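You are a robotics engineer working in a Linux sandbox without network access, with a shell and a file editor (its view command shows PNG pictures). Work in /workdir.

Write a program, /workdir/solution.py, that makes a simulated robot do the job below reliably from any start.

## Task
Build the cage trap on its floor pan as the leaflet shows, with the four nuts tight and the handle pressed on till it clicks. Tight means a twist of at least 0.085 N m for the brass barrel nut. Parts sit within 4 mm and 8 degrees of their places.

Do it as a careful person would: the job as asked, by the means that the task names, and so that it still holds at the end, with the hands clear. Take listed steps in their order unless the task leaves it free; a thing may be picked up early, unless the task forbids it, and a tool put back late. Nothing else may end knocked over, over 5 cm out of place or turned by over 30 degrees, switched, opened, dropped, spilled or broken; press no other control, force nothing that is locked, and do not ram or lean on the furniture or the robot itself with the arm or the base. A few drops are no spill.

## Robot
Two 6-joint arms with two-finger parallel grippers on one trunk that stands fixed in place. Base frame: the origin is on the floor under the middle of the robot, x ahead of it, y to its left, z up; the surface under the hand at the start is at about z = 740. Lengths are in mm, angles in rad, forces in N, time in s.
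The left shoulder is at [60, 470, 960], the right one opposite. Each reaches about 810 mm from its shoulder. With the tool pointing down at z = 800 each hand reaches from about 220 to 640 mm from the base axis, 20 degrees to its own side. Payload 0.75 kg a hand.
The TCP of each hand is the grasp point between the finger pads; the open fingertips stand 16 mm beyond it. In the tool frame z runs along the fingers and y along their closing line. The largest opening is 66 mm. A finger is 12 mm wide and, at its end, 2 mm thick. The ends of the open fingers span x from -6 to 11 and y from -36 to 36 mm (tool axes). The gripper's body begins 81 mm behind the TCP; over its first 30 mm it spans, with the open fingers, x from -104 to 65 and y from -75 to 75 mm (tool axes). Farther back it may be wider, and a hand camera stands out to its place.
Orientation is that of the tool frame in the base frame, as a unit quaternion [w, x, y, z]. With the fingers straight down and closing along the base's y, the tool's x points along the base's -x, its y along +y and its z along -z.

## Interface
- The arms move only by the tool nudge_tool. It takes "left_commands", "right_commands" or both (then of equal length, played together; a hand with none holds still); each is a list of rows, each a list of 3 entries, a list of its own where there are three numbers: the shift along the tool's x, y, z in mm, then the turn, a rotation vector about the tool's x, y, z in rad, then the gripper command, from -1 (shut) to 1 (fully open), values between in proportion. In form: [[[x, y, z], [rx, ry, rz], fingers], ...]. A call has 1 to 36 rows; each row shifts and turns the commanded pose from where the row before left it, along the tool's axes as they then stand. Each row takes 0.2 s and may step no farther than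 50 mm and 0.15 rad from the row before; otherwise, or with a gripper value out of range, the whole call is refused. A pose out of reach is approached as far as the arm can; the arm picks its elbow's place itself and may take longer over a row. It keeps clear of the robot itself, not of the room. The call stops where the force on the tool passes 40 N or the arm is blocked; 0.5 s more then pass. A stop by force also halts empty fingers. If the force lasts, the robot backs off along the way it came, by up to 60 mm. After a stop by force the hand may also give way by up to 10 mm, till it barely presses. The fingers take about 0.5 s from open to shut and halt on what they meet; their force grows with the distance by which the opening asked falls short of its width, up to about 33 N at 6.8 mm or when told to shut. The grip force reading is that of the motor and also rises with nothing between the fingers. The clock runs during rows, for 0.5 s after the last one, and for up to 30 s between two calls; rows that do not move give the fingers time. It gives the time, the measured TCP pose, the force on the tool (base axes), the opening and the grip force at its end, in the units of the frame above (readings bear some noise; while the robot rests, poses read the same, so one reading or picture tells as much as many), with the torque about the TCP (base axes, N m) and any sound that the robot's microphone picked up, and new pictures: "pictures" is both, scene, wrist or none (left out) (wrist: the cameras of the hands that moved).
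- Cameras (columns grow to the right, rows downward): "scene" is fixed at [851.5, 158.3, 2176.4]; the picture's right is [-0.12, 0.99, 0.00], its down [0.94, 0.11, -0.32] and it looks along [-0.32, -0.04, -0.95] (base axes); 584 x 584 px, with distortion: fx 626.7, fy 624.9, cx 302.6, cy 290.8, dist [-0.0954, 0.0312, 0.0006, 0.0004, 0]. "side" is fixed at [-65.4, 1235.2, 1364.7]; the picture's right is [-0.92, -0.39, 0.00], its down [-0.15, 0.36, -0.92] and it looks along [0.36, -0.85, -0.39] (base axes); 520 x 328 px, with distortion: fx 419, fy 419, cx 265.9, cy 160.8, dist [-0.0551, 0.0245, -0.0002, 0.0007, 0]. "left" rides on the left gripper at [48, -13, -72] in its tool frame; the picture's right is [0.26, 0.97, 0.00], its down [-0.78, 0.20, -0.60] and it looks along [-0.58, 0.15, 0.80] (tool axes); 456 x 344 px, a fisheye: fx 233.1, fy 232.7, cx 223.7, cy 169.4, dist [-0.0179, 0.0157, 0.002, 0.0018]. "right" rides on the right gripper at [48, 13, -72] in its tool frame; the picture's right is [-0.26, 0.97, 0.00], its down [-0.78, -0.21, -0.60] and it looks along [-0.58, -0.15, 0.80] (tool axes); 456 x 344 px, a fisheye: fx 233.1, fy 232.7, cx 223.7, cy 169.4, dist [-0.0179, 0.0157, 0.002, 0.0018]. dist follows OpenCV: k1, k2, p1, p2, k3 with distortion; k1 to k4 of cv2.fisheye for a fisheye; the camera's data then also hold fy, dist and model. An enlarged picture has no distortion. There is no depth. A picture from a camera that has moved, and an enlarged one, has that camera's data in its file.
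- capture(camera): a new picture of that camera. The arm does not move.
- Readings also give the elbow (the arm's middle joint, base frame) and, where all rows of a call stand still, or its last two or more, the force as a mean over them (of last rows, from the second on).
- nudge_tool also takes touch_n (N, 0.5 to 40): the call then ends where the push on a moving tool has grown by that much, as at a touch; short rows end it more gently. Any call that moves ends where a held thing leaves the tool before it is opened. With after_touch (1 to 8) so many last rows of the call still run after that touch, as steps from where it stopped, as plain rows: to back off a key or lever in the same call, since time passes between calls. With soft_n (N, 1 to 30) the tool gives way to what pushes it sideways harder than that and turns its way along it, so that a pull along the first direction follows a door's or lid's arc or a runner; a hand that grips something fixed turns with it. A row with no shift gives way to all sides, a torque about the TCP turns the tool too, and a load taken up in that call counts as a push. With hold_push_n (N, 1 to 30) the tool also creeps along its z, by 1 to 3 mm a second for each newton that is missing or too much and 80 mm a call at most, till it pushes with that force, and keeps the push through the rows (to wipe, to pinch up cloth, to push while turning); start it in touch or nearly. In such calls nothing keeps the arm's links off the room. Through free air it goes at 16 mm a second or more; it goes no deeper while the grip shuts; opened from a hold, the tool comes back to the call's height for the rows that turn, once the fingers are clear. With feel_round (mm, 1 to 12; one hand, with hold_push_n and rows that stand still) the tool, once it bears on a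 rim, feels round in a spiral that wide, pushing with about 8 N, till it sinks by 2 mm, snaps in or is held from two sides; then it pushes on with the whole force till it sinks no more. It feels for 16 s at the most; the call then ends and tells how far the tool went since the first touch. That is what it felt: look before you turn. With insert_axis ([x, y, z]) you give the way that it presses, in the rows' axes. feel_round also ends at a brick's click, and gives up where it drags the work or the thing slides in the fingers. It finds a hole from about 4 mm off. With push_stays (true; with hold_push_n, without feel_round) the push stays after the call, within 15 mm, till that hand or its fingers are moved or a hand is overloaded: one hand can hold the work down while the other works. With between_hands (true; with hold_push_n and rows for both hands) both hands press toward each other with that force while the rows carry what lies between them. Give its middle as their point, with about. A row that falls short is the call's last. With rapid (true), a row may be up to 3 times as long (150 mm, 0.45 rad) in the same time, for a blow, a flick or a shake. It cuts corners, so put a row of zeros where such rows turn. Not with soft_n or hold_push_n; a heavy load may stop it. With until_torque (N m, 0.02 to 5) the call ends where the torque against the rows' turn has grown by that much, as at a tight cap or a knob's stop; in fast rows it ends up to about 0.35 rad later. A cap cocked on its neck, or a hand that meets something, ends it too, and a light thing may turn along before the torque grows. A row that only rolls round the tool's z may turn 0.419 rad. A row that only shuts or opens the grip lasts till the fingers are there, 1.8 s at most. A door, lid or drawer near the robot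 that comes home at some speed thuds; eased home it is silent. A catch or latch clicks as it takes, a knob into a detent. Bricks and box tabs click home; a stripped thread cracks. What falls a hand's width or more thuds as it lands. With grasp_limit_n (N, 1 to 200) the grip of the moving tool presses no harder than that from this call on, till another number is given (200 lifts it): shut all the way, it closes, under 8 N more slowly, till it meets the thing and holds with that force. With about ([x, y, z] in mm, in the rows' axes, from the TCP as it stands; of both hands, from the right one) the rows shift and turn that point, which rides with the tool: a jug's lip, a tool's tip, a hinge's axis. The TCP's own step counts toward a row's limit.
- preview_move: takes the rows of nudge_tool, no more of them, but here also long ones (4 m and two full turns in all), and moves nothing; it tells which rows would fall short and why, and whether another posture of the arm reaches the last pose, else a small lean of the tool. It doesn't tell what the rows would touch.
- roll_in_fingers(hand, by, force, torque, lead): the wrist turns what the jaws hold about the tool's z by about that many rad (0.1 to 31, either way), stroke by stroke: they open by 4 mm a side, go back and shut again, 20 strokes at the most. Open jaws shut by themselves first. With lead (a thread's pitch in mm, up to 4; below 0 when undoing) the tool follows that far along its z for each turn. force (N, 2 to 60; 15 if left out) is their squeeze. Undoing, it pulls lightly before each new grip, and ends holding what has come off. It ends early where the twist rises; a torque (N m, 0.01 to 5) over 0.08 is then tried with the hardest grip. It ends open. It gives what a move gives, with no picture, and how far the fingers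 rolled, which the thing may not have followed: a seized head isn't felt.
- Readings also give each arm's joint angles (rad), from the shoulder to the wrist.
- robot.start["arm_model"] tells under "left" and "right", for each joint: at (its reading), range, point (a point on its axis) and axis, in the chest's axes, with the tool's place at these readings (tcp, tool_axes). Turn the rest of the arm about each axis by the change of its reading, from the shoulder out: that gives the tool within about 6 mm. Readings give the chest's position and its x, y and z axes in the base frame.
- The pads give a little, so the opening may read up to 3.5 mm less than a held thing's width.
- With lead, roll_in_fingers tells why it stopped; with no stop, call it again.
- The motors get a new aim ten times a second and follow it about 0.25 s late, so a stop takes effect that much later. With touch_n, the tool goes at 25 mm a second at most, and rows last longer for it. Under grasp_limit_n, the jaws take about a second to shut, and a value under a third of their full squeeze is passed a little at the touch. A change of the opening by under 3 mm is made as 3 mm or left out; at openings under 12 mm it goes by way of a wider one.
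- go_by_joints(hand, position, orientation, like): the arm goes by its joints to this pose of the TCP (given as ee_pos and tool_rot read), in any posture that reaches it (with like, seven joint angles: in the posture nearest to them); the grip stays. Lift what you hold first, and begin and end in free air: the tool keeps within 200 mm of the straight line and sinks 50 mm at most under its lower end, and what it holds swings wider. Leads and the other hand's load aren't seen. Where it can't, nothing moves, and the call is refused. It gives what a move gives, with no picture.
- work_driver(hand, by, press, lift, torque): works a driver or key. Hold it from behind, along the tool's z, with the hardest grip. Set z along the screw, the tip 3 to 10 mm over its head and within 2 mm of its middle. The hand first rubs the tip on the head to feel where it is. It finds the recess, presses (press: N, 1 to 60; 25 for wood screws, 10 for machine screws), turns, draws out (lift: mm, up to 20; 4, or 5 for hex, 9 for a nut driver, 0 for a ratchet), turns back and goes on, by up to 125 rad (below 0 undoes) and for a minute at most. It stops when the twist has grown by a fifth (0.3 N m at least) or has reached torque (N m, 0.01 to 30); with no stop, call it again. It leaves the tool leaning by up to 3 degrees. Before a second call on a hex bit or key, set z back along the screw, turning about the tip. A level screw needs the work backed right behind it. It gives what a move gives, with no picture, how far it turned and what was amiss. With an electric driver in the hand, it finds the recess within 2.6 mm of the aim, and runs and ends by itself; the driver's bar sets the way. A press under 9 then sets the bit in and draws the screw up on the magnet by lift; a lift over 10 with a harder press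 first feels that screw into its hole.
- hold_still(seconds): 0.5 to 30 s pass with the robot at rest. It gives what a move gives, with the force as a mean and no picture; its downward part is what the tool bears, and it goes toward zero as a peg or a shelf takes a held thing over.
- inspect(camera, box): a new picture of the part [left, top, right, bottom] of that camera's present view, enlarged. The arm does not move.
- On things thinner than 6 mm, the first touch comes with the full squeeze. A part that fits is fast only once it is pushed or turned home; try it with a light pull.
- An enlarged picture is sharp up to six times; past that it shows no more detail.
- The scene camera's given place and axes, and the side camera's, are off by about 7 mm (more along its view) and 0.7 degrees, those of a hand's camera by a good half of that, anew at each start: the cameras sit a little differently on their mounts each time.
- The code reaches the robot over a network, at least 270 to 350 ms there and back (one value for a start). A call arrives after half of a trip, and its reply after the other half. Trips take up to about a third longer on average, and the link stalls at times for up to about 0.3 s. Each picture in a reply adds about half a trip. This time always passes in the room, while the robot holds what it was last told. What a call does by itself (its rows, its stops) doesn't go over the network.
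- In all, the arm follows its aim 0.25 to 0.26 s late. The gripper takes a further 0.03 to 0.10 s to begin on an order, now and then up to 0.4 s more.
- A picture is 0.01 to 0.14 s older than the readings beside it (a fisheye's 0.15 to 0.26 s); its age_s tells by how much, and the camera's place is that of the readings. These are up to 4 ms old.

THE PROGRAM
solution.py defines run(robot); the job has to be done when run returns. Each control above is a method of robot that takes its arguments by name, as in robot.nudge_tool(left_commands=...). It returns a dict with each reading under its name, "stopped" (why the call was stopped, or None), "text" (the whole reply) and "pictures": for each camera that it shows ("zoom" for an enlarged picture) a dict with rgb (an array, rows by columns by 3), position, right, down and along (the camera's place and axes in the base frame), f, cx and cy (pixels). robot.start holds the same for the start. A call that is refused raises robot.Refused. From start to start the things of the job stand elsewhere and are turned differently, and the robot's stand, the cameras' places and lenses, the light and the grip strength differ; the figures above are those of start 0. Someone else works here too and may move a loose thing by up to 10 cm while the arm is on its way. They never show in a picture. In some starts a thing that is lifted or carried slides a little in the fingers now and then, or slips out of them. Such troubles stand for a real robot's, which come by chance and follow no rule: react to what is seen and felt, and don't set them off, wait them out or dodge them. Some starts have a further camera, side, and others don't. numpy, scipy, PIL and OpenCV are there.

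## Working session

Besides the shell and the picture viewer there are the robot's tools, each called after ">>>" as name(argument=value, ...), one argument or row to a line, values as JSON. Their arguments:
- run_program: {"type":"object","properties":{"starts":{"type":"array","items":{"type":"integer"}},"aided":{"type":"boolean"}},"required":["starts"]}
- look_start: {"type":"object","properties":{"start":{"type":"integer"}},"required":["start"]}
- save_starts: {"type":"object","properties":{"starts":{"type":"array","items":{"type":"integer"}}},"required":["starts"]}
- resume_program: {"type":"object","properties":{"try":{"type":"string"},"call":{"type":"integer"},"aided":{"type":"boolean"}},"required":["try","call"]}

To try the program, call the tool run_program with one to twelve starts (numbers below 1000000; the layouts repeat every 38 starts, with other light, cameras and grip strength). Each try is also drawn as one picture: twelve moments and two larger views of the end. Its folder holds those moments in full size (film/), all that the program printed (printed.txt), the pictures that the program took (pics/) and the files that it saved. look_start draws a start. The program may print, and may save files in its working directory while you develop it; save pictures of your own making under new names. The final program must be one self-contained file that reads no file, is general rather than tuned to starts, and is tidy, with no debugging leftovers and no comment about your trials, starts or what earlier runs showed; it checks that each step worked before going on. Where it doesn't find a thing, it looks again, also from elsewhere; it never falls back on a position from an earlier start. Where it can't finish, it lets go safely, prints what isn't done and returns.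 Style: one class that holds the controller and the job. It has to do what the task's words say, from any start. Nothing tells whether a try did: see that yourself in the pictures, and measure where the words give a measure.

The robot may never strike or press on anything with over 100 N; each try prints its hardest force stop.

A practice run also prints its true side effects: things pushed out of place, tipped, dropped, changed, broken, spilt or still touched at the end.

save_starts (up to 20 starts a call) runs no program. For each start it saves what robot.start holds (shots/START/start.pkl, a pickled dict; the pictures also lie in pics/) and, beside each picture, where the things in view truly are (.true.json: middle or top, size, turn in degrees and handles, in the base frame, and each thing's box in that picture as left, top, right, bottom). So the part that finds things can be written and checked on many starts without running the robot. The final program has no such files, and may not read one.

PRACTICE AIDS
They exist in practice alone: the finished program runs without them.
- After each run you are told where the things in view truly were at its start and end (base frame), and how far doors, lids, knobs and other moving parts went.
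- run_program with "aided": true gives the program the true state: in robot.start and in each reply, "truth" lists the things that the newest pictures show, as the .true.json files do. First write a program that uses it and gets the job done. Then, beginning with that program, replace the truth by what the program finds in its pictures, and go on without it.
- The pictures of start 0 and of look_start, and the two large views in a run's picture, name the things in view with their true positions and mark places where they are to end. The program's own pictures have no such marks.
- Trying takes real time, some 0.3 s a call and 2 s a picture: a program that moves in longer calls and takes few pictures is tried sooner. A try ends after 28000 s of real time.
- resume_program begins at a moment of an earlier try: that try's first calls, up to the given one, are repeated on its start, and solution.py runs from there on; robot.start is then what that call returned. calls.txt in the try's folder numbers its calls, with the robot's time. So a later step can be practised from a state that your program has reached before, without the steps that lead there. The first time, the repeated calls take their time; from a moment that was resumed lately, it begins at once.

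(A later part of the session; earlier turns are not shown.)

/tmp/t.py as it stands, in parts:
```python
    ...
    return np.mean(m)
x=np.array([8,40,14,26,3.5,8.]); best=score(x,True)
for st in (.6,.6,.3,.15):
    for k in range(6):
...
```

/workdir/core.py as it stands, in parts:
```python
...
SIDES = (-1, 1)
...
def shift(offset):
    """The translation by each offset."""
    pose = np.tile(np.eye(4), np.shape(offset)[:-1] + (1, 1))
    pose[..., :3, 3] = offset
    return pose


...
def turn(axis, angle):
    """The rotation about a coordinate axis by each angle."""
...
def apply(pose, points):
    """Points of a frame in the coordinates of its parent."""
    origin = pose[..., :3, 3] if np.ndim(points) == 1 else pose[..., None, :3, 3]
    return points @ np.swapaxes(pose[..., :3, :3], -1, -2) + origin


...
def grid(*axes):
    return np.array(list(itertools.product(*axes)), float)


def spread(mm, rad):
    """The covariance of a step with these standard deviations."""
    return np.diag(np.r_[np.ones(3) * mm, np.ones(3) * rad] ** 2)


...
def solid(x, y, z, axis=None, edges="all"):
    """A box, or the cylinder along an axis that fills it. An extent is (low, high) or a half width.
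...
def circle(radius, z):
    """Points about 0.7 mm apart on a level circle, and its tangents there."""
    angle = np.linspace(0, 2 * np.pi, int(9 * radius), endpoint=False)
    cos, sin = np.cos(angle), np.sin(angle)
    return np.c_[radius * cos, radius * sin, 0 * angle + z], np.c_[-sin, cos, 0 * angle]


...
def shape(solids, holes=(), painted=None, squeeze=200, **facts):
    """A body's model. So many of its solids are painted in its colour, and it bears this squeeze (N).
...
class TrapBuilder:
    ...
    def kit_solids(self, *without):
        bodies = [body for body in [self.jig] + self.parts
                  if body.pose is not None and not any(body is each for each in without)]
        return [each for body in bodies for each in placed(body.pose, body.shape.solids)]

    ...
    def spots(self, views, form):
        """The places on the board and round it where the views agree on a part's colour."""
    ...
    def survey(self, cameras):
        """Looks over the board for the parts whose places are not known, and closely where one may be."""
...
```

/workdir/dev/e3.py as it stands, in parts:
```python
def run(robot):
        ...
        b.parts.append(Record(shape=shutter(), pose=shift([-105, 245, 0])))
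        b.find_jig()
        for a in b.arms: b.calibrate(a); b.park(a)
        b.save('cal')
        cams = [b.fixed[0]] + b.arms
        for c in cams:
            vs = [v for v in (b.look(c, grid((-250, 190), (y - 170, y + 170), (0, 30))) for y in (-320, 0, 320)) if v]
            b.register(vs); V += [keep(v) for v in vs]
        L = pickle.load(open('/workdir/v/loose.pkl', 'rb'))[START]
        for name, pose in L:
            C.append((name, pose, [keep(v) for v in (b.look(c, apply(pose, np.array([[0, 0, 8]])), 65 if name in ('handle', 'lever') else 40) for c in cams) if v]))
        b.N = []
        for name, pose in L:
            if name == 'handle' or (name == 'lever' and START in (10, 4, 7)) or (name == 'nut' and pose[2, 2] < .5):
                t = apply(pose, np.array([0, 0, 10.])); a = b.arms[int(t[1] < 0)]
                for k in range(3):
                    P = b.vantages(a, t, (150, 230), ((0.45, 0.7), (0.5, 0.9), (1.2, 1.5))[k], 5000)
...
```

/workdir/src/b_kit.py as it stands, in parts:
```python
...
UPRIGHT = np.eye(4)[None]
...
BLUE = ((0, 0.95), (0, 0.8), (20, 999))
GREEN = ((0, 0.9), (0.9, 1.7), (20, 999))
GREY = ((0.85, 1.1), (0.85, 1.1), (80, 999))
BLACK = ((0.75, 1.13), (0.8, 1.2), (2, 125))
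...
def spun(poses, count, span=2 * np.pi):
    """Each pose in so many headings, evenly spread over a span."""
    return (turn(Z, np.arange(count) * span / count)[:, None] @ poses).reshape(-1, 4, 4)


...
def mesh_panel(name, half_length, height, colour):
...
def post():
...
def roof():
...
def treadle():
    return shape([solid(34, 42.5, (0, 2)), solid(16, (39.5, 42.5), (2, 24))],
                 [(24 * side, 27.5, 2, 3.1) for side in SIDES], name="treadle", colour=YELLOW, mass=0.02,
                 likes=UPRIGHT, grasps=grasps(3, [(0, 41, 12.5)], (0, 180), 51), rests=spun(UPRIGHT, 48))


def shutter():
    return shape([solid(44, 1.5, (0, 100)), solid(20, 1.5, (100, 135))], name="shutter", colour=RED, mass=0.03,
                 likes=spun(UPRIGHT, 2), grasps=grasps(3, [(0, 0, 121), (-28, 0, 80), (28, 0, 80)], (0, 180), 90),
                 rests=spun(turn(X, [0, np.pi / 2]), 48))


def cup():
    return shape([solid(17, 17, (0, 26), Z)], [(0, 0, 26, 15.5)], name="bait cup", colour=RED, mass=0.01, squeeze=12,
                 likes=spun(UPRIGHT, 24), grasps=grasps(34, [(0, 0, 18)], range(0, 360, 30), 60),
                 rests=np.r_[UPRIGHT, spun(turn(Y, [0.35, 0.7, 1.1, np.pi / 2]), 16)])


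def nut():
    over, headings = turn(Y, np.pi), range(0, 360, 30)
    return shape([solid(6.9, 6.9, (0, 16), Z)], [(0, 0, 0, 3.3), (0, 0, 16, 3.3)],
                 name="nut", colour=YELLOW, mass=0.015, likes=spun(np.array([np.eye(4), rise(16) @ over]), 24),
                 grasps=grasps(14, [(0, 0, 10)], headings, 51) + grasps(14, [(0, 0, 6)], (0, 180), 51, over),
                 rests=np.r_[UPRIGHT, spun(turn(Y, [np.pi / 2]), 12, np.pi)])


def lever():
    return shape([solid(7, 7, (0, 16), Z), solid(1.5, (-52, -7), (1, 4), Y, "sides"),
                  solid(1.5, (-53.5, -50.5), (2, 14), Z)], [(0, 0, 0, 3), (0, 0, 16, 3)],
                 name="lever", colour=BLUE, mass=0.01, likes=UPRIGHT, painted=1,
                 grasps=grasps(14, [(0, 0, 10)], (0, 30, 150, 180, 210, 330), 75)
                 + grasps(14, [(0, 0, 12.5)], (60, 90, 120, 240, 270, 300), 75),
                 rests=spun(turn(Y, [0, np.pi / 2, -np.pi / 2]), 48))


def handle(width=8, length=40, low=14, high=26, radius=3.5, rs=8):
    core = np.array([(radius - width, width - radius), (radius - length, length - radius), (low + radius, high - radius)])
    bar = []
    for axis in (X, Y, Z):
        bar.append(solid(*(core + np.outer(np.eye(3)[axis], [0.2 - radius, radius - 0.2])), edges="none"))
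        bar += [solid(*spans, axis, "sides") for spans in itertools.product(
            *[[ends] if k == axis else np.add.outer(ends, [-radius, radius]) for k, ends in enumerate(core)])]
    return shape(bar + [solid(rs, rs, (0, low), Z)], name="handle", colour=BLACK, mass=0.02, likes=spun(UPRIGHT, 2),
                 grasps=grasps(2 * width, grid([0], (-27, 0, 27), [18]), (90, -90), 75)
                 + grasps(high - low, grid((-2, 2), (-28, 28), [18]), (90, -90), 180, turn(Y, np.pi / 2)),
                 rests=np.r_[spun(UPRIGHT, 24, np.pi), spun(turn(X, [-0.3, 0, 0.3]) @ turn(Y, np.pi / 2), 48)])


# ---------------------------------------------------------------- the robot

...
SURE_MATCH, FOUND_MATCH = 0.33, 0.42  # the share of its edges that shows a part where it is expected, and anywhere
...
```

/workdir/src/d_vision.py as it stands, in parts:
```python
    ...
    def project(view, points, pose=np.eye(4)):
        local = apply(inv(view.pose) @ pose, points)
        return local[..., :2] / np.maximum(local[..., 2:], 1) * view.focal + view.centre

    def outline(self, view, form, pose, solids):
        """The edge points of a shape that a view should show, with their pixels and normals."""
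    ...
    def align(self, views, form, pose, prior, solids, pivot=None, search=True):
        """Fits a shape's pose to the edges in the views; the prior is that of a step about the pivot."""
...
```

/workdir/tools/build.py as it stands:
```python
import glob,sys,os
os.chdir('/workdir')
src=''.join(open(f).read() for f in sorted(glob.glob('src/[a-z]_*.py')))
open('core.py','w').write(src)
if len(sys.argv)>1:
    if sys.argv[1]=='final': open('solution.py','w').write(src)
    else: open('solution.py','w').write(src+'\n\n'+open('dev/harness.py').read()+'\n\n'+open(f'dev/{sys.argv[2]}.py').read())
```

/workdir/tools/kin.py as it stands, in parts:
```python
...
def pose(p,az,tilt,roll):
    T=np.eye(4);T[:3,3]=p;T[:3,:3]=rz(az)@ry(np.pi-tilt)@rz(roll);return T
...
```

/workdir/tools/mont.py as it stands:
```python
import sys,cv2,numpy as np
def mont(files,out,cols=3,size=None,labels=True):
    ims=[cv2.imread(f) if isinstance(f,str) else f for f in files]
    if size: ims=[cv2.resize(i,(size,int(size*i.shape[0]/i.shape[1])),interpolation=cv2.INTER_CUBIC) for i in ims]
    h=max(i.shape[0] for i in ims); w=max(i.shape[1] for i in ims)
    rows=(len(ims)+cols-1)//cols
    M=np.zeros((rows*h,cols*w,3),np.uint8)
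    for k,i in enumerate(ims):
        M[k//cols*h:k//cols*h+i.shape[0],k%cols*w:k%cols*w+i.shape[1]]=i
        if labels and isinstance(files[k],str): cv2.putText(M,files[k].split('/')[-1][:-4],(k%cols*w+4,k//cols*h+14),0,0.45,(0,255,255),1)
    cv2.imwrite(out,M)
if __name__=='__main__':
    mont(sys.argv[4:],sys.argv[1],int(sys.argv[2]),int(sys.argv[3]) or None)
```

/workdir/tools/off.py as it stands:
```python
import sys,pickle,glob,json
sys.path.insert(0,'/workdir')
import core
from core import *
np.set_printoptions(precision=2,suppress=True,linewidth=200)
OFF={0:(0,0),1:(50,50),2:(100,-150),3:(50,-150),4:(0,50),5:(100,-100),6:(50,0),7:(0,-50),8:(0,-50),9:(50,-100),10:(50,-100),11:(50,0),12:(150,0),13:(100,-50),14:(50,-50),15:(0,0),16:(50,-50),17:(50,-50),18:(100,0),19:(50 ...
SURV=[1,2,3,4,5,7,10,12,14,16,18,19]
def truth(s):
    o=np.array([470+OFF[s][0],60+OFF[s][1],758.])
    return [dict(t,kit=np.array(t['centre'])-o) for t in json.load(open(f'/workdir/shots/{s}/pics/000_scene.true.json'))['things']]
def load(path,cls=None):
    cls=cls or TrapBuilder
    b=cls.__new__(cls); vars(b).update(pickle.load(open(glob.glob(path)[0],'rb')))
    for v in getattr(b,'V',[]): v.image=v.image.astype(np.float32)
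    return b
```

View /workdir/v/a.png

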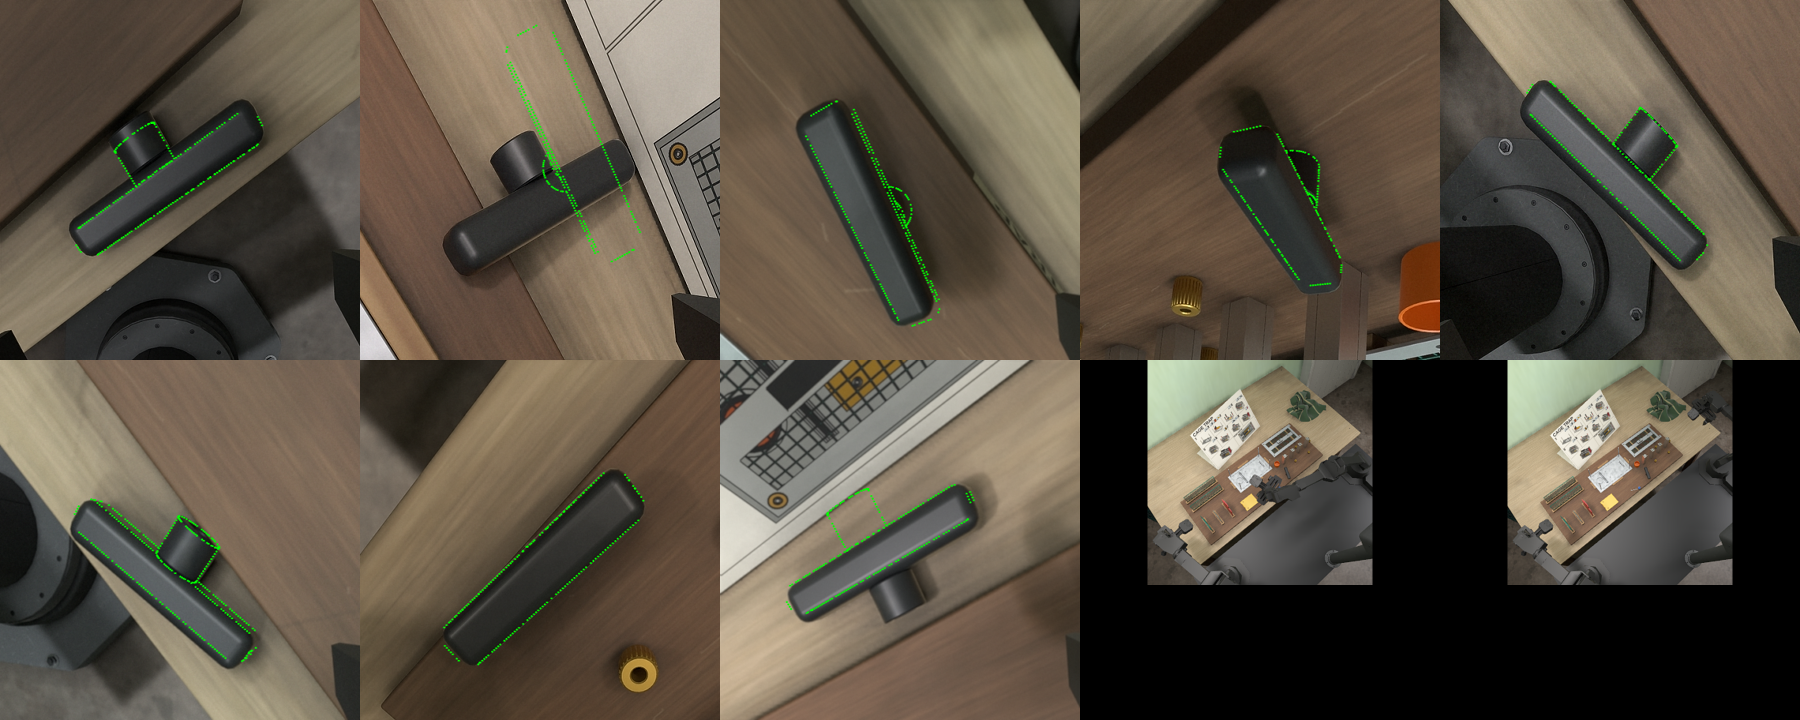

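```bash
cd /workdir && sed -i 's/\[0.2 - radius, radius - 0.2\]/[-radius - 0.1, radius + 0.1]/; s/low=14, high=26, radius=3.5, rs=8)/low=14, high=30, radius=4, rs=8.6)/' src/b_kit.py && python3 tools/build.py && sed -i 's/x=np.array(\[8,40,14,26,3.5,8.\])/x=np.array([8,40,14,30,4,8.6])/; s/for st in (.6,.6,.3,.15)/for st in (.5,.4,.2,.1)/; s/ims+=\[cv2.imread(f) for f in sorted(glob.glob(.runs\/014_start7\/film\/\*.))\[-5:-3\]\]/ims+=[(lambda i:i[i.shape[0]*25\/\/100:i.shape[0]*65\/\/100,i.shape[1]*43\/\/100:i.shape[1]*68\/\/100])(cv2.imread(f)) for f in sorted(glob.glob("runs\/014_start7\/film\/*"))[-3::2]]/' /tmp/t.py && OMP_NUM_THREADS=1 python3 /tmp/t.py
```

```text
1 0.66 [-202.96 -388.78   -9.58] [-1.    0.    0.03]
10 0.54 [138.77  18.52   2.84] [-0.95 -0.3   0.03]
19 0.65 [-166.57  -80.99   -0.7 ] [-0. -0.  1.]
7 0.66 [-153.15 -168.54    0.15] [0. 0. 1.]
14 0.75 [-214.3  -108.62   -9.21] [-1.   -0.    0.01]
2 0.62 [-201.66 -300.91   -8.68] [-1.    0.01  0.01]
4 0.45 [-191.69 -348.67    0.28] [ 0. -0.  1.]
16 0.62 [ 128.3  -111.44   -9.06] [-1.   -0.02  0.02]
[ 8.5 39.5 14.5 30.   4.   8.6] 0.6993868625945598
[ 8.5 39.9 14.5 30.   4.   8.6] 0.6988532313615199
[ 8.7 39.7 14.5 29.8  4.   8.6] 0.7101551496187293
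[ 8.7 39.6 14.5 29.8  4.   8.6] 0.7138363963207826
[-202.88 -388.85   -9.35] [-1.    0.    0.01]
[138.5   18.86   3.32] [-0.95 -0.3  -0.01]
[-167.18  -80.37   -0.51] [ 0.01 -0.    1.  ]
[-152.89 -168.91   -0.66] [ 0.01 -0.    1.  ]
[-214.2  -108.67   -9.06] [-1.  0.  0.]
[-201.79 -301.     -8.4 ] [-1.   -0.01 -0.03]
[-190.99 -348.29    0.36] [0. 0. 1.]
[ 128.18 -111.56   -8.98] [-1.  0. -0.]
```

View /workdir/v/a.png

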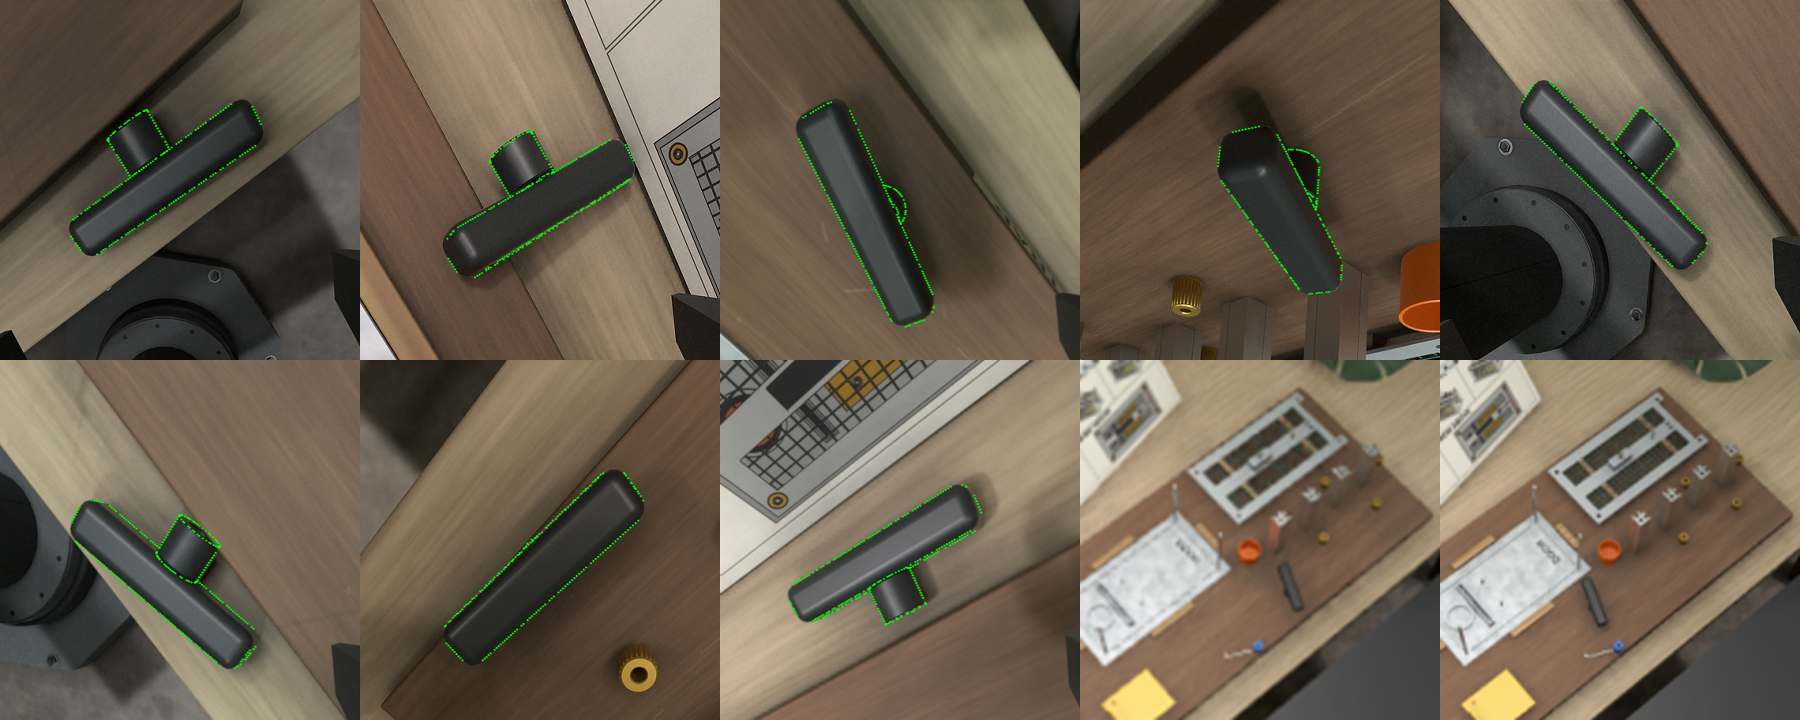

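```bash
cd /workdir && python3 - <<'E'
p='src/b_kit.py'; s=open(p).read()
old=s[s.index("def lever("):s.index("# ---------------------------------------------------------------- the robot")]
new='''def lever(r=7, h=16, z=2.5, l=52, t=15, w=1.4, hr=3):
    return shape([solid(r, r, (0, h), Z), solid(w, (2 - l, -7), (z - w, z + w), Y, "sides"),
                  solid(w, (-l - w, -l + w), (z + 1.5, t), Z)], [(0, 0, 0, hr), (0, 0, h, hr)],
                 name="lever", colour=BLUE, mass=0.01, likes=UPRIGHT, painted=1,
                 grasps=grasps(14, [(0, 0, 10)], (0, 30, 150, 180, 210, 330), 75)
                 + grasps(14, [(0, 0, 12.5)], (60, 90, 120, 240, 270, 300), 75),
                 rests=spun(np.r_[turn(Y, [0, np.pi / 2, -np.pi / 2]), turn(X, [-0.45])], 36))


def handle():
    """A bar with rounded edges on a round socket."""
    core, radius, bar = np.array([(-4.7, 4.7), (-35.6, 35.6), (18.6, 25.8)]), 4, []
    for axis in (X, Y, Z):
        bar.append(solid(*(core + np.outer(np.eye(3)[axis], SIDES) * (radius + 0.1)), edges="none"))
        spans = [[ends] if k == axis else np.add.outer(ends, [-radius, radius]) for k, ends in enumerate(core)]
        bar += [solid(*extents, axis, "sides") for extents in itertools.product(*spans)]
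    return shape(bar + [solid(8.7, 8.7, (0, 14.6), Z)], name="handle", colour=BLACK, mass=0.02, likes=spun(UPRIGHT, 2),
                 grasps=grasps(18, grid([0], (-28, 0, 28), [22]), (90, -90), 90)
                 + grasps(15, grid([0], (-28, 28), [22.5]), (90, -90), 180, turn(Y, np.pi / 2)),
                 rests=np.r_[spun(UPRIGHT, 18, np.pi), spun(turn(X, [-0.3, 0, 0.3]) @ turn(Y, np.pi / 2), 36)])


'''
open(p,'w').write(s.replace(old,new))
E
python3 tools/build.py
cat > /tmp/t.py <<'E'
__import__('sys').path.insert(0,'/workdir/tools')
from off import *
D=[]; H=lever()
for s in (10,7,4):
    b=load(f'runs/014_start{s}/state/*survey.pkl'); V=[v for n,p,v in b.N if n=='lever']; p=[p for n,p,v in b.N if n=='lever'][0]
    b.spots(b.V,H); b.V=b.C=b.N=None
    for v in V: v.image=v.image.astype(np.float32)
    f=b.recognise(V,H,apply(p,H.paint.mean(0))); print(s,round(f.match,2),f.pose[:3,3],f.pose[2,:3]); D.append([b,V,f.pose])
def score(x,keep=False):
    H=lever(*x); m=[]
    for d in D:
        d[0].random=np.random.default_rng(0)
        f=d[0].align(d[1],H,d[2],spread(1,.02),d[0].kit_solids(),search=False); m.append(f.match)
        if keep: d[2]=f.pose
    return np.mean(m)
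x=np.array([7,16,2.5,52,15,1.4,3]); best=score(x,True)
for st in (.5,.4,.2,.1):
    for k in range(7):
        for sg in (1,-1):
            y=x.copy(); y[k]+=sg*st; m=score(y)
            if m>best+.002: x=y; best=score(y,True); break
    print(x,best)
E
OMP_NUM_THREADS=1 python3 /tmp/t.py
cat > tools/t_find.py <<'E'
from off import *
import time
class B(TrapBuilder):
    def register(self,views): return True
    def look(self,camera,points,margin=12):
        for k,v in enumerate(self.V):
            if v.camera is camera: return self.V.pop(k)
    def pictures(self,cameras,points,margin=12):
        n,p,vs=min(self.C,key=lambda c:norm(c[1][:2,3]-points[0,:2]))
        if norm(p[:2,3]-points[0,:2])>70: print('  stray',points[0],margin); return []
        for v in vs: v.image=v.image.astype(np.float32)
        return vs
    def recognise(self,views,form,spot):
        t=time.time(); fit=super().recognise(views,form,spot); view=max(views,key=lambda v:len(self.outline(v,form,fit.pose,self.kit_solids()).points))
        im=np.ascontiguousarray(np.clip(view.image,0,255).astype(np.uint8)[:,:,::-1]); c=self.project(view,apply(fit.pose,form.middle)); r=int(view.focal*(8+.6*np.ptp(form.corners,axis=0).max())/norm(spot-view.pose[:3,3])); k=150/(2*r)
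        im=cv2.resize(cv2.getRectSubPix(im,(2*r,2*r),tuple(map(float,c))),(150,150),interpolation=cv2.INTER_AREA)
        for u,w in (self.outline(view,form,fit.pose,self.kit_solids()).pixels-c)*k+74.5: cv2.circle(im,(int(u*16),int(w*16)),4,(0,255,0) if fit.match>FOUND_MATCH else (0,0,255),-1,cv2.LINE_AA,4)
        cv2.putText(im,f'{self.s} {form.name[-4:]} {fit.match:.2f} {np.degrees(np.arccos(fit.pose[2,2])):.0f}',(2,12),0,.42,(0,255,255)); cv2.putText(im,f'{time.time()-t:.1f}s {fit.count}',(2,146),0,.4,(0,255,255)); ims.append(im)
        for v in views: v.maps={}
        return fit
F=dict(post=post(),roof=roof(),tr=treadle(),gd=mesh_panel('guard',38,62,GREY),ep=mesh_panel('end',44,100,GREEN),sh=shutter(),lp=mesh_panel('long',102,100,GREEN),nut=nut(),cup=cup(),lever=lever(),handle=handle())
ims=[];res=pickle.load(open('v/loose.pkl','rb'))
for s in [int(a) for a in sys.argv[1:]] or (1,2,4,7,10,14,16,19):
    b=load(f'runs/014_start{s}/state/*survey.pkl',B); b.s=s; b.parts=[]
    P=lambda k,p=None: b.parts.append(Record(shape=F[k],pose=p))
    for k in range(4): P('post',shift([-85,-200-62*k,0])); P('nut')
    P('roof',shift([45,-300,12]));P('tr',shift([-145,122.5,8]));P('gd',shift([-105,315,0]));P('ep',shift([-105,385,0]));P('sh',shift([-105,245,0]))
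    for x in (20,85): P('lp',shift([x,300,0])@turn(Z,np.pi/2))
    P('cup');P('lever');P('handle'); t=time.time()
    b.survey([b.fixed[0]]+b.arms)
    print(s,round(time.time()-t,1),'missing',[p.shape.name for p in b.parts if p.pose is None],end=' err ')
    res[s]=[(p.shape.name,p.pose) for p in b.parts if p.shape.name in('nut','bait cup','lever','handle')]
    for t in truth(s):
        c=[apply(p.pose,p.shape.middle) for p in b.parts if p.pose is not None and p.shape.name in('nut','bait cup','lever') and t['name'].endswith(p.shape.name)]
        if c: print(t['name'].split()[-1],round(norm(np.array(c)-t['kit'],axis=1).min(),1),end=' ')
    print()
pickle.dump(res,open('v/loose2.pkl','wb'))
from mont import mont
mont(ims,'v/a.png',12)
E
OMP_NUM_THREADS=1 python3 tools/t_find.py
```

```text
10 0.55 [-220.85  -27.27  -11.76] [1.   0.08 0.04]
7 0.53 [-190.81  -69.81   -0.01] [-0. -0.  1.]
4 0.56 [-211.3  -166.29  -10.92] [-1.    0.08  0.01]
[ 7.  15.5  2.5 52.  14.5  0.9  2.5] 0.6183397321997676
[ 7.  15.5  2.9 52.  14.9  0.9  2.5] 0.6258979478933827
[ 7.  15.5  2.9 52.  14.9  0.7  2.5] 0.6298648203009369
[ 6.9 15.4  2.9 52.  14.9  0.8  2.5] 0.6374760780324947
1 8.8 missing [] err cup 0.5 lever 1.2 nut 0.7 nut 0.6 nut 0.4 
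2 8.5 missing [] err cup 0.3 lever 1.1 nut 0.8 nut 0.5 nut 0.5 
4 8.6 missing [] err cup 0.2 lever 1.1 nut 0.6 nut 0.6 nut 0.7 
  stray [20. 38. 13.] 91.4
7 8.3 missing [] err cup 0.6 lever 0.7 nut 0.7 nut 0.3 nut 0.3 
10 9.1 missing [] err cup 0.4 lever 2.0 nut 1.4 nut 1.6 nut 1.4 
14 13.5 missing [] err cup 0.9 lever 1.6 nut 0.8 nut 0.9 nut 0.5 
16 9.0 missing [] err cup 0.5 lever 1.7 nut 0.4 nut 0.4 nut 0.3 
19 9.3 missing [] err cup 0.4 lever 0.5 nut 0.3 nut 0.3 nut 0.2 
```

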